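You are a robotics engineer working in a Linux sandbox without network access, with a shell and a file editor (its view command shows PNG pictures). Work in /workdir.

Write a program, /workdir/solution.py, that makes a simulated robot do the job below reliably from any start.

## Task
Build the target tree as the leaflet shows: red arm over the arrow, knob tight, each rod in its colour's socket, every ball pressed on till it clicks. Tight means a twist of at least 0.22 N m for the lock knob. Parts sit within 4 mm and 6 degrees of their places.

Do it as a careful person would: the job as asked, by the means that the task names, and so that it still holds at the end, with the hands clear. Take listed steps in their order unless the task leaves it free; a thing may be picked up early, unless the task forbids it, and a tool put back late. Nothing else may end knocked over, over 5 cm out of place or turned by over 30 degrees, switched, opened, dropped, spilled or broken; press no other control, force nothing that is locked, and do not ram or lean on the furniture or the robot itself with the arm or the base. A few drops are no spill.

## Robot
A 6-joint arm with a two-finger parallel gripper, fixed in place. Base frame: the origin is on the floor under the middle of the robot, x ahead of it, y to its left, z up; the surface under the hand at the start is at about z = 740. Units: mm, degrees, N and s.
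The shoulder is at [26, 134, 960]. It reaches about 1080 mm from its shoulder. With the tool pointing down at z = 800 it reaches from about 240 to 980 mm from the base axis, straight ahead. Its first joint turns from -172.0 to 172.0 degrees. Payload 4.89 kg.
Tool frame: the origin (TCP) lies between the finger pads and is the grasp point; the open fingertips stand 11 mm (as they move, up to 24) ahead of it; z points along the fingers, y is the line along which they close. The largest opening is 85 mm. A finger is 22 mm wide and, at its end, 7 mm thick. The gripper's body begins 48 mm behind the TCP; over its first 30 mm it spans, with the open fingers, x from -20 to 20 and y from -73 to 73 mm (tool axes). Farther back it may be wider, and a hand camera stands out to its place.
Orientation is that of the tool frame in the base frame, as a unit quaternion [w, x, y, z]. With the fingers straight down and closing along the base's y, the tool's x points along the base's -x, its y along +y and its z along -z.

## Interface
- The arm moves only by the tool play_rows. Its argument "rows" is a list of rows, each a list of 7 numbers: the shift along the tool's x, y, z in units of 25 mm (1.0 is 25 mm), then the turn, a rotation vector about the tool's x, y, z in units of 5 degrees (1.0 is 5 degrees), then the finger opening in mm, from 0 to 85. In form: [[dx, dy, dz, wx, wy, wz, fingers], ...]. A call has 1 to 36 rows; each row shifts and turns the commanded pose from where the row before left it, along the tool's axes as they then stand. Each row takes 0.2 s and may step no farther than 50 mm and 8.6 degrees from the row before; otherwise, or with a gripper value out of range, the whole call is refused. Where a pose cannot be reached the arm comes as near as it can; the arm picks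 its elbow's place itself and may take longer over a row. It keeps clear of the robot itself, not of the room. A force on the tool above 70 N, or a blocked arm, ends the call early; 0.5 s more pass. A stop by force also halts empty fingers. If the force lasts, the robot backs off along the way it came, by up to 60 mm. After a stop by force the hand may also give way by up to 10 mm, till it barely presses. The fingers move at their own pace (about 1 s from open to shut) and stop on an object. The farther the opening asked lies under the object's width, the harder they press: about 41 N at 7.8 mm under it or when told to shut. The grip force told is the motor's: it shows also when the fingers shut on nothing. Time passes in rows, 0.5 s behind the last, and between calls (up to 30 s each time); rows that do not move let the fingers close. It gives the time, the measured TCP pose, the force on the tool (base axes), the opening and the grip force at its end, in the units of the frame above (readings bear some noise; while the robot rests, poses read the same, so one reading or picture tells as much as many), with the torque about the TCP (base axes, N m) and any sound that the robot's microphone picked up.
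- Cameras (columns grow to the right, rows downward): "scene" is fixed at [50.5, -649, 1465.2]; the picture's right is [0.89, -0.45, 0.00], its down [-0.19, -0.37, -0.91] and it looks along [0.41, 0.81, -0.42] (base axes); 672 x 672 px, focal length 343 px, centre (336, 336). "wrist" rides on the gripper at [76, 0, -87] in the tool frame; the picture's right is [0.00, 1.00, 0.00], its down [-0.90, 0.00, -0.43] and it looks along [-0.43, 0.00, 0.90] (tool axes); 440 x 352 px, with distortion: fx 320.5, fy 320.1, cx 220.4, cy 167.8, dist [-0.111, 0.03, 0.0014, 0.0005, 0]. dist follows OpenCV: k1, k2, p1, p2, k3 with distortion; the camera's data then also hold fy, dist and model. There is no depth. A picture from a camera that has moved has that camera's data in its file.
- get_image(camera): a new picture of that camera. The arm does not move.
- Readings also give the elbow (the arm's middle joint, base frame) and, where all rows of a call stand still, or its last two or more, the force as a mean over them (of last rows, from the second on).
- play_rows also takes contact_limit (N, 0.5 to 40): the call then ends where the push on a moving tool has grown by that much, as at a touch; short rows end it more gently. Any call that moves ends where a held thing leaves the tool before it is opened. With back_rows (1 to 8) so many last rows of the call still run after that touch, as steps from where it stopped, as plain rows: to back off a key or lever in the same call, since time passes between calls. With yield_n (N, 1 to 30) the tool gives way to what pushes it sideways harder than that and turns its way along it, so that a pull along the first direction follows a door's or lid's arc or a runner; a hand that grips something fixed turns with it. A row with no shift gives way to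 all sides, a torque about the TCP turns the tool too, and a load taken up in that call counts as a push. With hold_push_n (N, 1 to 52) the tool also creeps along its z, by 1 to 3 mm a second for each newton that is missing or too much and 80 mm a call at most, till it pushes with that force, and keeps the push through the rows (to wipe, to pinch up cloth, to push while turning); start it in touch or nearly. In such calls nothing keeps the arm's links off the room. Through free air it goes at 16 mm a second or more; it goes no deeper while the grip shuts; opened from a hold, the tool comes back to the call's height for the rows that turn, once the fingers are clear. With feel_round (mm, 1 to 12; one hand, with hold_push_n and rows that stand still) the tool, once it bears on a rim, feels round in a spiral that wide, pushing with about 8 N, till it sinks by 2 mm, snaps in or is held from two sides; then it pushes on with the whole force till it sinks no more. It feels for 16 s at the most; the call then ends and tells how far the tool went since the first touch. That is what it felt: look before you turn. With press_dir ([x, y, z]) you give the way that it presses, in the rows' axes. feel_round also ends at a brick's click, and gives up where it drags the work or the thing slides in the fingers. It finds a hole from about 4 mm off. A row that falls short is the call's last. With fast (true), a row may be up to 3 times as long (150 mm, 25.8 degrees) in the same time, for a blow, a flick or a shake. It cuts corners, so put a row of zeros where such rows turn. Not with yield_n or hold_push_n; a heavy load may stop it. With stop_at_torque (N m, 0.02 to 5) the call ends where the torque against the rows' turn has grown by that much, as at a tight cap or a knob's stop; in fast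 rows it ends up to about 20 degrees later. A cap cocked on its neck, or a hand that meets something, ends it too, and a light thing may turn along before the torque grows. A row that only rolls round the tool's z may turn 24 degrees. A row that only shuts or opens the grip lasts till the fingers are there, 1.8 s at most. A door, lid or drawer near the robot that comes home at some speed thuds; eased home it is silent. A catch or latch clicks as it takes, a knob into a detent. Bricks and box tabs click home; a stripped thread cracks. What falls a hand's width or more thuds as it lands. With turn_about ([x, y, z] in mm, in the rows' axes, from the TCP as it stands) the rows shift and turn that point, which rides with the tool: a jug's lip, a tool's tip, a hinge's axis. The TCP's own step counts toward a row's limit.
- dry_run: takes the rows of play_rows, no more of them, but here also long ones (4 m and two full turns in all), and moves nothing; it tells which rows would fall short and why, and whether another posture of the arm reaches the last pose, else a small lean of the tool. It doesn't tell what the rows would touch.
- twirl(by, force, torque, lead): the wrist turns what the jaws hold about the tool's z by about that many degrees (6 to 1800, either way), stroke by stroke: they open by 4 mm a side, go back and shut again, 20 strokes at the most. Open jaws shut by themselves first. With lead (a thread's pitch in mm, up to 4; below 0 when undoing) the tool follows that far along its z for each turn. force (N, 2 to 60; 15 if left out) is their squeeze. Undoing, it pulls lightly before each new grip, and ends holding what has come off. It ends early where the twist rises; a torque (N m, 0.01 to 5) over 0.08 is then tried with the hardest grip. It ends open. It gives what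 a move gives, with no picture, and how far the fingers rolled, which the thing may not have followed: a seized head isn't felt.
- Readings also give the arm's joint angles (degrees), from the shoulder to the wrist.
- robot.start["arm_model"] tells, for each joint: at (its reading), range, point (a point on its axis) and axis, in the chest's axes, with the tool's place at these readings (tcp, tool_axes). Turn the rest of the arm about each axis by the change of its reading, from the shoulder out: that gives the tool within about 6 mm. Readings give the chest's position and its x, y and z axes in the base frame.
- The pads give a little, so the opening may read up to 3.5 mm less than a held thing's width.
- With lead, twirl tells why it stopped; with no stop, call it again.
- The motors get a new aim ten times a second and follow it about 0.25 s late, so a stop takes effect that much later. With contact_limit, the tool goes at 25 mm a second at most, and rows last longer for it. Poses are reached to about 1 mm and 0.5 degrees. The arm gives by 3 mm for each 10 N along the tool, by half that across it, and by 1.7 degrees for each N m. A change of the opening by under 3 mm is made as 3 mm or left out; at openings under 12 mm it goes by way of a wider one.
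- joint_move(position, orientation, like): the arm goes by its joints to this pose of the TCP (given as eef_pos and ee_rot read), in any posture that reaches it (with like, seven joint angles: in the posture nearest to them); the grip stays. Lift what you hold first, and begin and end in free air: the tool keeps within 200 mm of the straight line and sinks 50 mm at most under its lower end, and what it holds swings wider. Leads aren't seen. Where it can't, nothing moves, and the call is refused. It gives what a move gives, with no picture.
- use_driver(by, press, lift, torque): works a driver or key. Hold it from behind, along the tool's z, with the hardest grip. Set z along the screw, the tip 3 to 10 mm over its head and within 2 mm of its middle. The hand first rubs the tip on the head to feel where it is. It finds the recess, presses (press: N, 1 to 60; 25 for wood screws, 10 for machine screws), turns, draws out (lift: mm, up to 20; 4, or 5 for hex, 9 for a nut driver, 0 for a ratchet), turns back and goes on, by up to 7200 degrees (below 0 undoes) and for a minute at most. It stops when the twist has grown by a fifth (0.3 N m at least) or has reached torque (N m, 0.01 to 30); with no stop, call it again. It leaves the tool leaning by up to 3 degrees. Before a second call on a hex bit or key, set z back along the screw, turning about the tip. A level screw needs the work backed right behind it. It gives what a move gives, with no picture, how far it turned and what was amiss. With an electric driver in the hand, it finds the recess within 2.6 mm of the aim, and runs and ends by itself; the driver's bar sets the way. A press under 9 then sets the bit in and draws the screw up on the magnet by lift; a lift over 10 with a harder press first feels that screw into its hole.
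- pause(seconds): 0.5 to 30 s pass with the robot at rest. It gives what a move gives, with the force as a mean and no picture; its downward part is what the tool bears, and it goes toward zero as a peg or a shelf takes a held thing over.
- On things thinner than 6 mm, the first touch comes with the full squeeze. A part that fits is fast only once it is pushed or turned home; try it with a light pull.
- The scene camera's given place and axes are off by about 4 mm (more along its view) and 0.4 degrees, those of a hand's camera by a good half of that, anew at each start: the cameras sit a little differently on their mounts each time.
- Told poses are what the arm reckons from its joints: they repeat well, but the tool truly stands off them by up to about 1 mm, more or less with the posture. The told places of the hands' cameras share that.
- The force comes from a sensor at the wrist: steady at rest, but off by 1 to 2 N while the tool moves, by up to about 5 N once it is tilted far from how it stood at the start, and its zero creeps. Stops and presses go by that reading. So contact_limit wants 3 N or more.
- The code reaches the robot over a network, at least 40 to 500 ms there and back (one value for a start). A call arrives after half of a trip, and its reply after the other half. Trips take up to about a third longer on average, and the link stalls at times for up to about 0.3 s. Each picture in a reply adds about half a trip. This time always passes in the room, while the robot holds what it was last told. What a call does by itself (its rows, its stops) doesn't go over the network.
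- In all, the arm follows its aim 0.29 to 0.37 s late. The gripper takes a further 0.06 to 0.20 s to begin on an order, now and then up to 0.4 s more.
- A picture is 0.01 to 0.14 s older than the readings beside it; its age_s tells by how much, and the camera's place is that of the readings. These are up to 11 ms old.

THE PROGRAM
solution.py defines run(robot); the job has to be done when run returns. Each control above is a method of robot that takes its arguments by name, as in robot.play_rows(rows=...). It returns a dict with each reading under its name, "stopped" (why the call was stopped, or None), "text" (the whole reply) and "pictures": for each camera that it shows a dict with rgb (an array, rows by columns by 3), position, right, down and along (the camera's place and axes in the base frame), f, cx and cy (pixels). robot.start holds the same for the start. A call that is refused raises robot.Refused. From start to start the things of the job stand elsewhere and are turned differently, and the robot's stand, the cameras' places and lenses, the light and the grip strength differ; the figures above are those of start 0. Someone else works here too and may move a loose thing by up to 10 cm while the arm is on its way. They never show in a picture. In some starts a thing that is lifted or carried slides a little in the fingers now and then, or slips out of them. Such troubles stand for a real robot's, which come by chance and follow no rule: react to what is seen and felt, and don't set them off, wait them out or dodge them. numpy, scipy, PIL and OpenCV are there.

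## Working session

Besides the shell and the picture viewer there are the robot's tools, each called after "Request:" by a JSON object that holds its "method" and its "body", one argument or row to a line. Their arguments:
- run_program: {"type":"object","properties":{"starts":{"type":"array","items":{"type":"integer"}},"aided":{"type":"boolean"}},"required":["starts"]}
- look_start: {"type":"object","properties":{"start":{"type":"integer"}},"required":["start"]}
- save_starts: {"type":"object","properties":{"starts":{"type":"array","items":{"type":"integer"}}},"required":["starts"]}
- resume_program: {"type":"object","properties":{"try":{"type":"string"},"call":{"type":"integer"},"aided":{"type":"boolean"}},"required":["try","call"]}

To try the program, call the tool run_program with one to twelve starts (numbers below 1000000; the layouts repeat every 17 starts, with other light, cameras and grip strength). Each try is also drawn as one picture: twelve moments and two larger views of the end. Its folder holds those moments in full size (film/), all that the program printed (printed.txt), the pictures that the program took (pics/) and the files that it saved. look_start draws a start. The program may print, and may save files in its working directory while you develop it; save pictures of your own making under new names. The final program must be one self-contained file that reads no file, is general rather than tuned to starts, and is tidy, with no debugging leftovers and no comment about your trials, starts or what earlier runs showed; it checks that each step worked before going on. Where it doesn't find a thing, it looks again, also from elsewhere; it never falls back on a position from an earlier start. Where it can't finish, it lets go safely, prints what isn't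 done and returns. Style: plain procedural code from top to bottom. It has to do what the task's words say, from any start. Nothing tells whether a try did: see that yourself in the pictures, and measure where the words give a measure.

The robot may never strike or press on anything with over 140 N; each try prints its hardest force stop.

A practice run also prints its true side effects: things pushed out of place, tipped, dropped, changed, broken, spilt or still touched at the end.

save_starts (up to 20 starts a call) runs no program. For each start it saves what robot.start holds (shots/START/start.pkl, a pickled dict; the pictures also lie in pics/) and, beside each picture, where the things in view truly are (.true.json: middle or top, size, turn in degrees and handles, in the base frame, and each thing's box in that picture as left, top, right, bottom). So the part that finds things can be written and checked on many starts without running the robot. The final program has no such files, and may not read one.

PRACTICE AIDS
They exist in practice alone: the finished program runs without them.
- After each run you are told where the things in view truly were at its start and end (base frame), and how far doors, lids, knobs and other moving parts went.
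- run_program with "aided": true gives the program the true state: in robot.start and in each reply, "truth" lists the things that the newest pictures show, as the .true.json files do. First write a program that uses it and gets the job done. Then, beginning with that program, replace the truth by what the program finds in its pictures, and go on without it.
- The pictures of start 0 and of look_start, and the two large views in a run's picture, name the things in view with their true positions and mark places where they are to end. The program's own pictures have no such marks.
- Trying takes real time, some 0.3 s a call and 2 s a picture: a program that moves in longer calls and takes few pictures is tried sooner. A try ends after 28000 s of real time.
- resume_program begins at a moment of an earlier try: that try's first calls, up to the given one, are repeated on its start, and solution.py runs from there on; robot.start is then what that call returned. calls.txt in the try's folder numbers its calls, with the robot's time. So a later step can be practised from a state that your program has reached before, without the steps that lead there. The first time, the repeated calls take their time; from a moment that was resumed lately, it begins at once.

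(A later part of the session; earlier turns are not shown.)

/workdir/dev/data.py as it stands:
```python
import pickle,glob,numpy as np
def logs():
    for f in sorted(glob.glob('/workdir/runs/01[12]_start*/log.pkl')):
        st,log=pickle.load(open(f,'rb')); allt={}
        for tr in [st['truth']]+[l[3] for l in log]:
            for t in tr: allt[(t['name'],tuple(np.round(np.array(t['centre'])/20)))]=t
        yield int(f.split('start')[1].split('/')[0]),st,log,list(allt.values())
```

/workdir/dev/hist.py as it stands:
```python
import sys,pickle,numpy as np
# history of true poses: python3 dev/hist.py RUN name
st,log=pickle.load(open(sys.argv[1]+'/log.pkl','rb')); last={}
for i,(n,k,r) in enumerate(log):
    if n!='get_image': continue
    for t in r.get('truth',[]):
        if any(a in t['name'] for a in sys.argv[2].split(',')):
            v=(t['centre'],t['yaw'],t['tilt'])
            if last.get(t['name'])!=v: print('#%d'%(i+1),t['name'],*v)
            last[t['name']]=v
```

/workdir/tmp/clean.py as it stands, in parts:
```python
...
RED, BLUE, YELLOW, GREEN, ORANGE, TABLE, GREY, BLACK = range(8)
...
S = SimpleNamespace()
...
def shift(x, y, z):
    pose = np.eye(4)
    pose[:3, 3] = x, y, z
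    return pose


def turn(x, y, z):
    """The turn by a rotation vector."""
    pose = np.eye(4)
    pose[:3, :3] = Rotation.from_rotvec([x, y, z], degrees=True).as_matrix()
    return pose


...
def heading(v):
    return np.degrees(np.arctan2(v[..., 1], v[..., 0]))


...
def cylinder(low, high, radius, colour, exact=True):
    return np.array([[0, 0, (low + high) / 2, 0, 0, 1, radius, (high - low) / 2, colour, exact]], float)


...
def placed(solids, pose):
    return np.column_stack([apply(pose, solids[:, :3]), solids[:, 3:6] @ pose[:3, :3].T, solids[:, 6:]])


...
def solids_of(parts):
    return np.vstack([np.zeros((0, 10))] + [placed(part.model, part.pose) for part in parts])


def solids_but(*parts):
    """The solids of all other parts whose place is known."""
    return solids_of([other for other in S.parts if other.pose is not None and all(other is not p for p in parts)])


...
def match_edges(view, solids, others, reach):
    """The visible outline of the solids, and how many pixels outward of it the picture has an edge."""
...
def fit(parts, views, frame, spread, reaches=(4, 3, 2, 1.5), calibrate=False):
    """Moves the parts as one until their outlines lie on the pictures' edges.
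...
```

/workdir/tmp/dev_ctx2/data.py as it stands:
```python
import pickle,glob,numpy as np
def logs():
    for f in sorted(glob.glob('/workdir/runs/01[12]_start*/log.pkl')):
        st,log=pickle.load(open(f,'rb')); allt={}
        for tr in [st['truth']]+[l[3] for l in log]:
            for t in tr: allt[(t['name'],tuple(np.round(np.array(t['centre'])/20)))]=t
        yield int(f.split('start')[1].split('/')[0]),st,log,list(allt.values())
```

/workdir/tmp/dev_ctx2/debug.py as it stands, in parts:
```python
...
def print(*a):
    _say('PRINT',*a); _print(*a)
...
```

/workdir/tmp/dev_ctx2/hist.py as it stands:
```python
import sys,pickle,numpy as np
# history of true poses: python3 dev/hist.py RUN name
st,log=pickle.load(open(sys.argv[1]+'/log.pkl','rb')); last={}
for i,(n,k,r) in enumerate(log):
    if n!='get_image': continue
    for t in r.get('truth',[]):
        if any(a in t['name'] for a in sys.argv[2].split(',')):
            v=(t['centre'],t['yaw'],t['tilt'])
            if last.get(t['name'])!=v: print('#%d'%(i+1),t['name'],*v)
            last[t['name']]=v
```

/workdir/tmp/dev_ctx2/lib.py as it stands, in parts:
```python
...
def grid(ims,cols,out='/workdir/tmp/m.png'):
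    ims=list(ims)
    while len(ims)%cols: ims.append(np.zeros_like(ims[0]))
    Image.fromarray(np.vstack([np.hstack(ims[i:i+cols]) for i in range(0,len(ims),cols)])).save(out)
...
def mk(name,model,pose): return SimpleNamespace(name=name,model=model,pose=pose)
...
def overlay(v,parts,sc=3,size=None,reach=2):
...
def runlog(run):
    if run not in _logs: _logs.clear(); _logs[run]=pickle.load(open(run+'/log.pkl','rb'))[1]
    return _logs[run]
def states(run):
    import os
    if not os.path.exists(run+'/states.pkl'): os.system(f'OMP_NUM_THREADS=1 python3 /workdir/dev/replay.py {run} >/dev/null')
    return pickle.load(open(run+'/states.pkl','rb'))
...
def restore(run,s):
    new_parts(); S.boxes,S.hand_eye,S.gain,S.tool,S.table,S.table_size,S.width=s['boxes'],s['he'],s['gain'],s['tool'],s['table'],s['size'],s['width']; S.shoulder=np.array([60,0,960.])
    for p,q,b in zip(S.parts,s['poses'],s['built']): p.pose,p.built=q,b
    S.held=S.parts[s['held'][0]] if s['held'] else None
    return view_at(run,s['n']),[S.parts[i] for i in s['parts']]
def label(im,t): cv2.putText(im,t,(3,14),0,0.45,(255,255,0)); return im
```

View /workdir/tmp/m.png

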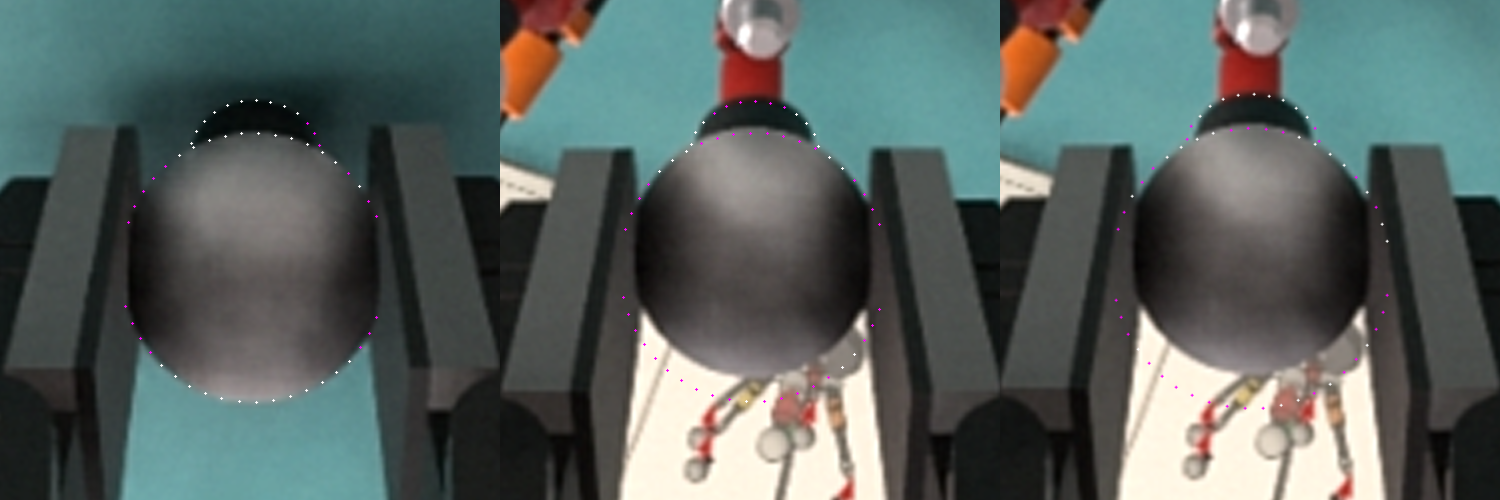

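```bash
cd /workdir; python3 dev/hist.py runs/014_start20 'orange,foot,holder' | tail -22; grep -n 'find_all' runs/014_start20/debug.txt | tail -2 | cut -c1-700; grep -n 'PRINT' -B4 runs/014_start21/debug.txt | tail -12 | cut -c1-250;  grep -n 'find_all' runs/014_start21/debug.txt | tail -1 | cut -c1-700; grep -B8 PRINT runs/014_start19/debug.txt | head -9 | cut -c1-400;  python3 dev/hist.py runs/014_start19 'hub' | head -3; cat > tmp/a.py <<'E'
exec(open('/workdir/dev/lib.py').read())
run='/workdir/runs/014_start20'; log=runlog(run); ims=[]
for i,(n,k,r) in enumerate(log):
    if n=='get_image' and i>187 and any('orange' in t['name'] for t in r['truth']):
        ims.append(label(cv2.imdecode(r['pictures']['wrist']['rgb'],1),str(i+1)))
grid(ims[:4],2)
E
OMP_NUM_THREADS=1 python3 tmp/a.py
```

```text
#3 target tree foot [522.0, 447.0, 784.0] 77.0 0
#3 orange target rod [930.0, 251.0, 793.0] -40.0 0
#7 ball holder [764.0, 226.0, 745.0] -45.0 0
#7 rod holder [896.0, 280.0, 752.0] -40.0 0
#25 target tree foot [467.0, 487.0, 784.0] 80.0 0
#170 orange target rod [930.0, 251.0, 793.0] -40.0 1
#173 orange target rod [474.0, 398.0, 888.0] -19.0 28
#175 orange target rod [476.0, 412.0, 864.0] -19.0 28
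#181 orange target rod [227.0, 635.0, 1070.0] 25.0 9
#183 orange target rod [383.0, 479.0, 1070.0] 26.0 10
#185 orange target rod [543.0, 323.0, 1070.0] 25.0 10
#189 orange target rod [651.0, 261.0, 751.0] -89.0 82
248:    find_all 7.6s [('foot', [467.0, 488.0, 740.0]), ('hub', [467.0, 488.0, 785.0]), ('lock knob', [467.0, 488.0, 817.0]), ('arge ball', [467.0, 488.0, 857.0]), ('green rod', [431.0, 472.0, 797.0]), ('blue rod', [486.0, 523.0, 797.0]), ('range rod', [604.0, 268.0, 747.0], 'lying'), ('ellow rod', [827.0, 338.0, 744.0]), ('red rod', [862.0, 309.0, 744.0]), ('e red rod', [715.0, 438.0, 740.0]), ('ellow rod', [670.0, 167.0, 740.0]), ('range rod', [998.0, 455.0, 740.0]), (' blue rod', [632.0, 284.0, 740.0]), ('green rod', [917.0, 93.0, 740.0]), 8]
265:    find_all 7.0s [('foot', [467.0, 488.0, 740.0]), ('hub', [467.0, 488.0, 785.0]), ('lock knob', [468.0, 488.0, 817.0]), ('arge ball', [468.0, 488.0, 857.0]), ('green rod', [431.0, 472.0, 797.0]), ('blue rod', [487.0, 523.0, 797.0]), ('range rod', [604.0, 267.0, 747.0], 'lying'), ('ellow rod', [827.0, 338.0, 744.0]), ('red rod', [862.0, 309.0, 744.0]), ('e red rod', [632.0, 285.0, 740.0]), ('ellow rod', [715.0, 439.0, 740.0]), ('range rod', [670.0, 168.0, 740.0]), (' blue rod', [998.0, 455.0, 740.0]), ('green rod', [917.0, 93.0, 740.0]), 8]
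--
79-    fit #77 follow_held hub 0.73/247 [-0.3  0.2 -0.4  0.   6.2 -4.2] err[-0.7  0.6 -0.4] tilt 0.9/1 yaw -0.4
80-    fit #77 follow_tree foot 0.55/89 [-0.2 -0.1 -0.   0.   0.   0. ] err[ 4.3  0.6 -0.5] tilt 0.0/0 yaw -0.5
81-  #78 straight 27 {'contact_limit': 4} t 182.5 [509.3, 319.8, 851.0] F [0.2, 0.1, -1.2] o 30.8 seat[-0.  -0.5 29.3] stopped in row 12: CONTACT
82-  #79 press 6 {'hold_push_n': 8} t 184.7 [509.5, 319.9, 850.8] F [-1.9, -1.0, 7.5] o 30.8 seat[ 0.  -0.2 29.1] mean force: [-1.46, -0.82, 6.0]
83:PRINT the hub did not go home
--
169-    fit #148 follow_held large ball 0.81/68 [-0.4 -0.1 -0.1 -0.   0.  -0. ] err[ 0.2 -0.  -0.6] tilt 0.2/0
170-    fit #148 follow_tree hub 0.87/449 [ 0.   0.1  0.2 -0.   0.   0. ] err[ 0.2  0.8 -0.4] tilt 0.0/0 yaw -0.1
171-  #149 straight 10 {'contact_limit': 4} t 492.1 [507.3, 320.0, 896.2] F [0.3, 0.6, 1.1] o 33.2 seat[-0.5 -0.1  5.7] stopped in row 7: CONTACT
172-  #150 press 6 {'hold_push_n': 6} t 494.2 [507.4, 320.0, 896.2] F [-0.5, 0.0, 5.6] o 33.2 seat[-0.5 -0.2  5.7] mean force: [-0.35, -0.05, 5.05]
173:PRINT the large ball stood on the rim
95:    find_all 32.0s [('foot', [506.0, 320.0, 740.0]), ('hub', [241.0, 680.0, 1043.0]), ('lock knob', [530.0, 525.0, 740.0]), ('arge ball', [642.0, 314.0, 740.0]), ('green rod', [799.0, 219.0, 744.0]), ('blue rod', [867.0, 160.0, 744.0]), ('range rod', [833.0, 190.0, 744.0]), ('ellow rod', None), ('red rod', [765.0, 248.0, 744.0]), ('e red rod', [588.0, 241.0, 740.0]), ('ellow rod', [924.0, 246.0, 740.0]), ('range rod', [574.0, 445.0, 740.0]), (' blue rod', [644.0, 464.0, 740.0]), ('green rod', [1014.0, 225.0, 740.0]), 8]
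PICK hub
PLAN_GRASP hub
    plan_grasp 0.2s ('lean 0', array([-0. ,  0. , 36.9]), 'roll -70')
  #30 travel 23  t 82.0 [328.5, 443.6, 861.1] F [0.4, 0.1, -0.4] o 48.4  
    fit #31 pick hub 0.90/411 [ 0.4  1.   0.  -0.  -0.   0.3] err[-0.2 -0.5 -0.5] tilt 0.0/0 yaw 0.5
  #32 straight 1  t 83.5 [328.3, 443.0, 854.6] F [-0.3, -0.2, -0.4] o 48.4  
  #33 straight 4 {'contact_limit': 8} t 87.5 [328.6, 443.4, 777.2] F [-0.3, -0.1, -0.2] o 48.4  
    fit #34 pick hub 0.54/694 [-0.  0.  0. -0. -0. -0.] err[-24.2  78.5  -0.5] tilt 0.0/0 yaw 0.5
PRINT the hub is not where it was seen
#3 five-arm hub [327.0, 440.0, 757.0] -26.0 0
#34 five-arm hub [351.0, 361.0, 757.0] -26.0 0
#72 five-arm hub [525.0, 382.0, 878.0] -180.0 0
```

View /workdir/tmp/m.png

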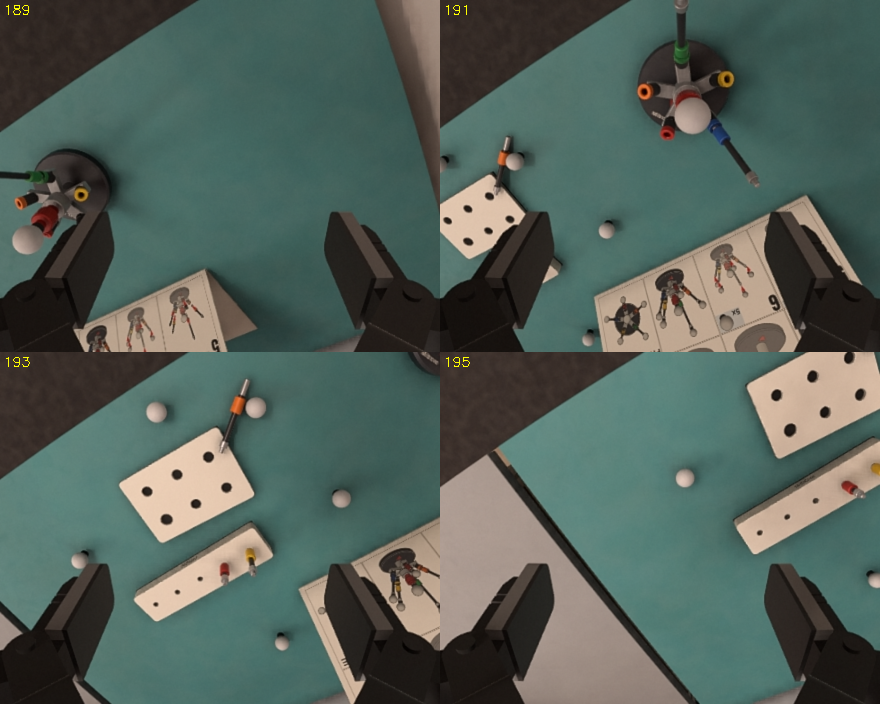

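```bash
cd /workdir; sed -n 173,192p runs/014_start21/debug.txt | cut -c1-250; grep -h -A1 "lower\|'contact_limit': 4" runs/014_start*/debug.txt runs/013*/debug.txt | grep -v '^--' | grep -o "\(straight\|press\|tighten\).*seat\[[^]]*\]" | sed 's/ t [0-9.]* \[[^]]*\]//' | awk 'NR%2{printf "%s ",$0;next}1' | grep -v "seat\[[^]]* 0\.[0-9]\] press" | sed "s/straight [0-9]* {'contact_limit': 4}//" | head -50
```

```text
PRINT the large ball stood on the rim
  #151 straight 3  t 495.7 [507.2, 320.0, 908.4] F [0.1, -0.1, -0.1] o 33.2 seat[-0.5  0.  17.9] 
  #152 travel 2  t 497.1 [507.0, 319.9, 934.0] F [0.5, 0.4, -0.3] o 33.2 seat[-0.3  0.1 43.5] 
    fit #153 follow_held large ball 0.74/69 [-0.3 -0.  -0.2 -0.  -0.  -0. ] err[ 0.  -0.1  0.3] tilt 0.1/0
    fit #153 follow_held large ball 0.75/69 [-0.3 -0.  -0.2 -0.   0.  -0. ] err[ 0.  -0.1  0.3] tilt 0.1/0
    fit #153 follow_tree hub 0.86/539 [ 0.1 -0.2  0.1 -0.  -0.  -0. ] err[ 0.2  0.5 -0.4] tilt 0.0/0 yaw -0.1
  #154 straight 2 {'contact_limit': 8} t 499.7 [507.3, 319.8, 904.2] F [0.2, 0.1, 0.6] o 33.2 seat[-0.3 -0.2 13.8] 
    fit #155 follow_held large ball 0.76/70 [-0.2  0.1 -0.2 -0.   0.   0. ] err[ 0.1 -0.  -0.5] tilt 0.1/0
    fit #155 follow_held large ball 0.76/70 [-0.1  0.1 -0.3 -0.   0.   0. ] err[ 0.1 -0.1 -0.4] tilt 0.1/0
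    fit #155 follow_tree hub 0.89/448 [-0.1 -0.2  0.1 -0.  -0.   0. ] err[-0.   0.4 -0.4] tilt 0.0/0 yaw -0.1
  #156 straight 9 {'contact_limit': 4} t 502.7 [507.3, 319.9, 891.5] F [-0.1, 0.1, 1.3] o 33.2 seat[-0.  -0.3  1.1] stopped in row 9: CONTACT
  #157 press 8 {'hold_push_n': 12} t 505.2 [507.3, 320.0, 891.3] F [-2.9, -0.7, 12.6] o 33.2 seat[ 0.1 -0.4  0.9] mean force: [-2.42, -0.73, 10.84]
  #158 press 8 {'hold_push_n': 18} t 507.8 [506.9, 320.1, 890.4] F [-3.4, -0.7, 17.0] o 33.2 seat[ 0.1 -0.2 -0. ] mean force: [-3.61, -0.91, 16.44] | heard: snap
  #159 press 6 {'hold_push_n': 1.5} t 509.9 [507.0, 320.1, 890.5] F [-0.1, 0.3, 0.6] o 33.2 seat[ 0.1 -0.3  0.1] mean force: [-0.46, 0.39, 3.39]
  #160 set_fingers 1  t 511.4 [506.9, 320.0, 889.2] F [0.0, 0.1, 0.9] o 45.6  mean force: [0.0, 0.4, 0.85]
  #161 straight 5  t 513.3 [507.3, 320.1, 949.9] F [0.2, 0.0, 0.2] o 45.6  
    fit #162 follow_tree hub 0.87/513 [-0.   0.2 -0.1 -0.  -0.   0. ] err[ 0.1  0.6 -0.6] tilt 0.0/0 yaw -0.1
    fit #162 mount large ball 0.78/64 [-0.1  0.1 -0.1 -0.  -0.   0. ] err[-0.2  0.3 -0.5] tilt 0.0/0
PICK green rod
PLAN_GRASP green rod
 F [-0.4, 0.0, 0.4] o 27.6 seat[-0.  -0.1  7.8] tighten 33 {'hold_push_n': 6} F [-2.0, -1.4, 5.9] o 27.6 seat[-0.5 -0.3  6.7]
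 F [0.1, -0.1, 0.5] o 33.2 seat[-0.1 -0.4  5.4] press 6 {'hold_push_n': 6} F [-1.2, -0.8, 6.7] o 33.2 seat[-0.3 -0.6  0.5]
 F [0.4, 1.8, 0.3] o 14.0 seat[ 0.2 -0.2 17.4] press 6 {'hold_push_n': 6} F [-1.2, 1.3, 0.8] o 14.0 seat[ 0.4 -0.3 11.9]
 F [1.9, -1.8, 1.9] o 24.5 seat[-0.  -0.   1.6] press 8 {'hold_push_n': 12} F [4.7, -4.2, 9.6] o 24.5 seat[0.2 0.2 1.3]
 F [-0.8, 2.1, 1.1] o 24.5 seat[-0.1 -0.1  1.7] press 8 {'hold_push_n': 12} F [-1.9, 6.8, 9.5] o 24.5 seat[-0.2 -0.2  1.4]
 F [-0.1, -0.3, 1.4] o 24.5 seat[-0.5 -0.3  6.4] press 6 {'hold_push_n': 6} F [0.7, 0.0, 3.9] o 24.5 seat[-0.2 -0.1  1.5]
 F [0.4, 0.2, -2.2] o 31.7 seat[ 0.  -0.3  0. ] press 6 {'hold_push_n': 8} F [-1.7, -0.6, 4.7] o 31.7 seat[ 0.  -0.3 -0.1]
 F [0.4, 1.1, -0.1] o 27.5 seat[-0.1 -0.3  7.8] tighten 34 {'hold_push_n': 6} F [0.1, 2.3, 4.0] o 27.5 seat[ 0.2 -0.7  6.7]
 F [0.0, 0.6, -0.2] o 32.8 seat[-0.3  0.   5.5] press 6 {'hold_push_n': 6} F [-2.2, 0.6, 8.4] o 32.8 seat[0.  0.  0.7]
 F [0.3, 2.1, 0.3] o 14.0 seat[-0.4  0.1 17.9] press 6 {'hold_push_n': 6} F [1.3, 3.2, 2.1] o 14.0 seat[-0.5  0.2  8.8]
 F [-0.4, 0.6, 1.0] o 23.9 seat[-0.3 -0.5  1.7] press 8 {'hold_push_n': 12} F [-0.9, 6.3, 10.6] o 23.9 seat[-0.7 -0.7  1.4]
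 F [-0.2, 1.4, 1.3] o 24.5 seat[ 0.4 -0.5  1. ] press 8 {'hold_push_n': 12} F [-3.2, -3.0, 11.0] o 24.5 seat[-0.7  0.2  0.7]
 F [-0.2, 0.3, 1.5] o 24.5 seat[ 0.3 -0.6  1.4] press 8 {'hold_push_n': 12} F [5.2, 1.7, 11.0] o 24.5 seat[ 0.2 -0.4  1.1]
 F [-0.7, 2.5, 0.8] o 24.5 seat[-0.5 -0.1 15.2] press 6 {'hold_push_n': 6} F [-2.4, 3.1, 4.6] o 24.5 seat[ 0.2 -0.4 15.2]
 F [-0.3, 1.7, 0.7] o 23.9 seat[-0.4  0.1 14.5] press 6 {'hold_push_n': 6} F [-3.0, 2.4, 4.3] o 23.9 seat[-0.4  0.1 14.4]
 F [-0.6, 1.2, 0.4] o 23.9 seat[-0.2 -0.1 14.1] press 6 {'hold_push_n': 6} F [-2.4, 2.6, 4.6] o 23.9 seat[ 0.1 -0.2 14. ]
 F [-0.8, 1.4, -0.1] o 23.9 seat[-0.1 -0.2 14. ] press 6 {'hold_push_n': 6} F [-2.7, 2.2, 4.2] o 23.9 seat[-0.1 -0.2 13.9]
 F [-0.3, 2.3, 0.0] o 23.9 seat[-0.6  0.2 14.1] press 6 {'hold_push_n': 6} F [-2.7, 3.3, 4.0] o 23.9 seat[-0.3  0.2 14. ]
 F [-0.6, 2.3, 0.2] o 23.9 seat[ 0.2 -0.3 14.3] press 6 {'hold_push_n': 6} F [-3.3, 3.8, 5.7] o 23.9 seat[ 0.1 -0.3 14.1]
 F [-1.0, 2.0, 0.4] o 23.9 seat[-0.2 -0.2 14.1] press 6 {'hold_push_n': 6} F [-2.4, 2.7, 3.7] o 23.9 seat[-0.2 -0.2 13.9]
 F [-0.9, 1.7, 0.7] o 23.9 seat[-0.3 -0.1 14. ] press 6 {'hold_push_n': 6} F [-2.4, 2.6, 4.6] o 23.9 seat[-0.2 -0.2 13.9]
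 F [-0.2, 2.2, 0.5] o 23.9 seat[-0.3  0.1 14.2] press 6 {'hold_push_n': 6} F [-2.5, 2.8, 4.5] o 23.9 seat[-0.3  0.  14.1]
 F [-0.6, 1.5, -0.2] o 23.9 seat[ 0.4 -0.1 14.1] press 6 {'hold_push_n': 6} F [-2.8, 2.1, 3.8] o 23.9 seat[ 0.4  0.  13.9]
 F [-0.2, 0.3, -2.1] o 31.2 seat[ 0.1  0.2 10.4] press 6 {'hold_push_n': 8} F [1.0, -1.7, 6.2] o 31.2 seat[ 0.2 -0.3  0.2]
 F [0.1, 0.2, 0.0] o 27.7 seat[ 0.1 -0.2  7.8] tighten 33 {'hold_push_n': 6} F [-4.2, 0.5, 6.6] o 27.7 seat[-0.3  0.2  6.8]
 F [0.1, 0.7, 0.1] o 33.1 seat[-0.2  0.6  5.3] press 6 {'hold_push_n': 6} F [-1.5, -0.6, 7.0] o 33.1 seat[-0.1  0.5  1. ]
 F [2.0, 0.4, 0.9] o 8.2 seat[0.6 0.1 2.6] press 6 {'hold_push_n': 8} F [-1.8, -1.9, 6.4] o 8.2 seat[0.6 0.3 2.5]
 F [1.8, 1.0, 1.1] o 14.0 seat[ 0.3  0.3 18. ] press 6 {'hold_push_n': 6} F [1.4, 1.1, 1.9] o 14.0 seat[ 0.5  0.1 12.3]
 F [0.4, 0.0, -1.3] o 30.8 seat[-0.2 -0.2 29.2] press 6 {'hold_push_n': 8} F [-2.3, -0.8, 6.6] o 30.8 seat[-0.2 -0.3 28. ]
 F [0.2, 0.1, -1.2] o 30.8 seat[-0.  -0.5 29.3] press 6 {'hold_push_n': 8} F [-1.9, -1.0, 7.5] o 30.8 seat[ 0.  -0.2 29.1]
 F [0.6, 0.5, 0.9] o 27.6 seat[-0.4  0.3  7.9] tighten 33 {'hold_push_n': 6} F [-3.6, -0.2, 6.5] o 27.6 seat[-0.4 -0.3  6.6]
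 F [0.3, 0.6, 1.1] o 33.2 seat[-0.5 -0.1  5.7] press 6 {'hold_push_n': 6} F [-0.5, 0.0, 5.6] o 33.2 seat[-0.5 -0.2  5.7]
 F [-0.1, 0.1, 1.3] o 33.2 seat[-0.  -0.3  1.1] press 8 {'hold_push_n': 12} F [-2.9, -0.7, 12.6] o 33.2 seat[ 0.1 -0.4  0.9]
 F [-1.1, -0.8, 0.2] o 27.6 seat[ 0.5 -0.   7.7] tighten 33 {'hold_push_n': 6} F [-2.2, -1.2, 3.9] o 27.6 seat[-0.3 -0.2  6.3]
 F [-1.0, 0.9, -0.8] o 33.1 seat[ 0.1 -0.2  5.4] press 4 {'hold_push_n': 8, 'feel_round': 4} F [-0.5, 0.8, 1.5] o 33.1 seat[0.1 0.1 1.1]
 F [-0.1, -0.5, 1.2] o 7.9 seat[-0.2 -0.1 17.8] press 4 {'hold_push_n': 8, 'feel_round': 4} F [0.3, -7.2, 6.3] o 7.9 seat[-2.5 -2.7 -1.3]
 F [-0.5, 1.0, 0.9] o 13.9 seat[ 0.2  0.4 18.1] press 4 {'hold_push_n': 8, 'feel_round': 4} F [-0.5, -1.7, 1.5] o 13.9 seat[ 0.4 -0.6  0.2]
 F [-1.4, -1.0, 0.4] o 24.5 seat[-0.7 -0.4  1.6] press 8 {'hold_push_n': 12} F [-5.7, -2.7, 9.0] o 24.5 seat[-0.8 -0.3  1.2]
 F [0.4, -0.5, 2.3] o 24.5 seat[0.4 0.4 6.3] press 4 {'hold_push_n': 8, 'feel_round': 4} F [4.2, -1.3, 8.6] o 24.5 seat[-0.5 -0.   1.2]
 F [-1.6, 0.2, -0.4] o 24.0 seat[-0.8  0.2  1.8] press 8 {'hold_push_n': 12} F [-5.5, 4.6, 9.3] o 24.0 seat[-0.4 -0.3  0.1]
 F [0.2, -1.7, 2.6] o 24.0 seat[-0.2  0.2  1.3] press 8 {'hold_push_n': 12} F [0.4, -6.1, 10.9] o 24.0 seat[-0.4  0.1  0.9]
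 F [-0.8, 0.8, 0.5] o 24.5 seat[-0.3 -0.1  2. ] press 8 {'hold_push_n': 12} F [2.3, 5.4, 10.6] o 24.5 seat[-0.5 -0.9  1.4]
```

```bash
cd /workdir
cat > tmp/a.py <<'E'
exec(open('/workdir/dev/lib.py').read())
run='/workdir/runs/014_start18'; st=states(run); ims=[]
for s in st:
    if s['who']=='pick' and s['parts'][0] in (8,):
        v,parts=restore(run,s)
        t=[t for t in v.truth if 'rod holder' in t['name']]
        print(t, s['boxes'][-1].pose[:3,3],heading(s['boxes'][-1].pose[:3,0]))
        H=mk('h',np.vstack([placed(cylinder(24,24.1,4.5,BLACK),shift(x,0,0)) for x in range(-90,91,45)]),shift(840.4,342,740)@turn(0,0,-41))
        S.boxes=S.boxes[:1]
        print(fit([H],[v],H.pose,(3,3,0,0,0,2),(7,5,3,2,1.5)),H.pose[:3,3]); e=match_edges(v,solids_of([H]),solids_but(),2); print(np.median(e.offset*e.pixel))
        ims.append(overlay(v,[H],sc=2))
grid(ims,2)
E
OMP_NUM_THREADS=1 python3 tmp/a.py
```

```text
[{'name': 'rod holder', 'centre': [841.0, 342.0, 752.0], 'size': [230.0, 60.0, 24.0], 'yaw': -41.0, 'tilt': 0, 'foot_top_z': [740.0, 764.0]}] [841.9  341.18 752.  ] -41.700584411621094
(np.float64(0.9305555555555556), 72) [840.33 341.4  740.  ]
-0.1613030361545541
[{'name': 'rod holder', 'centre': [841.0, 342.0, 752.0], 'size': [230.0, 60.0, 24.0], 'yaw': -41.0, 'tilt': 0, 'foot_top_z': [740.0, 764.0]}] [841.9  341.18 752.  ] -41.700584411621094
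(np.float64(0.9565217391304348), 23) [840.13 340.68 740.  ]
-0.18906403507798916
```

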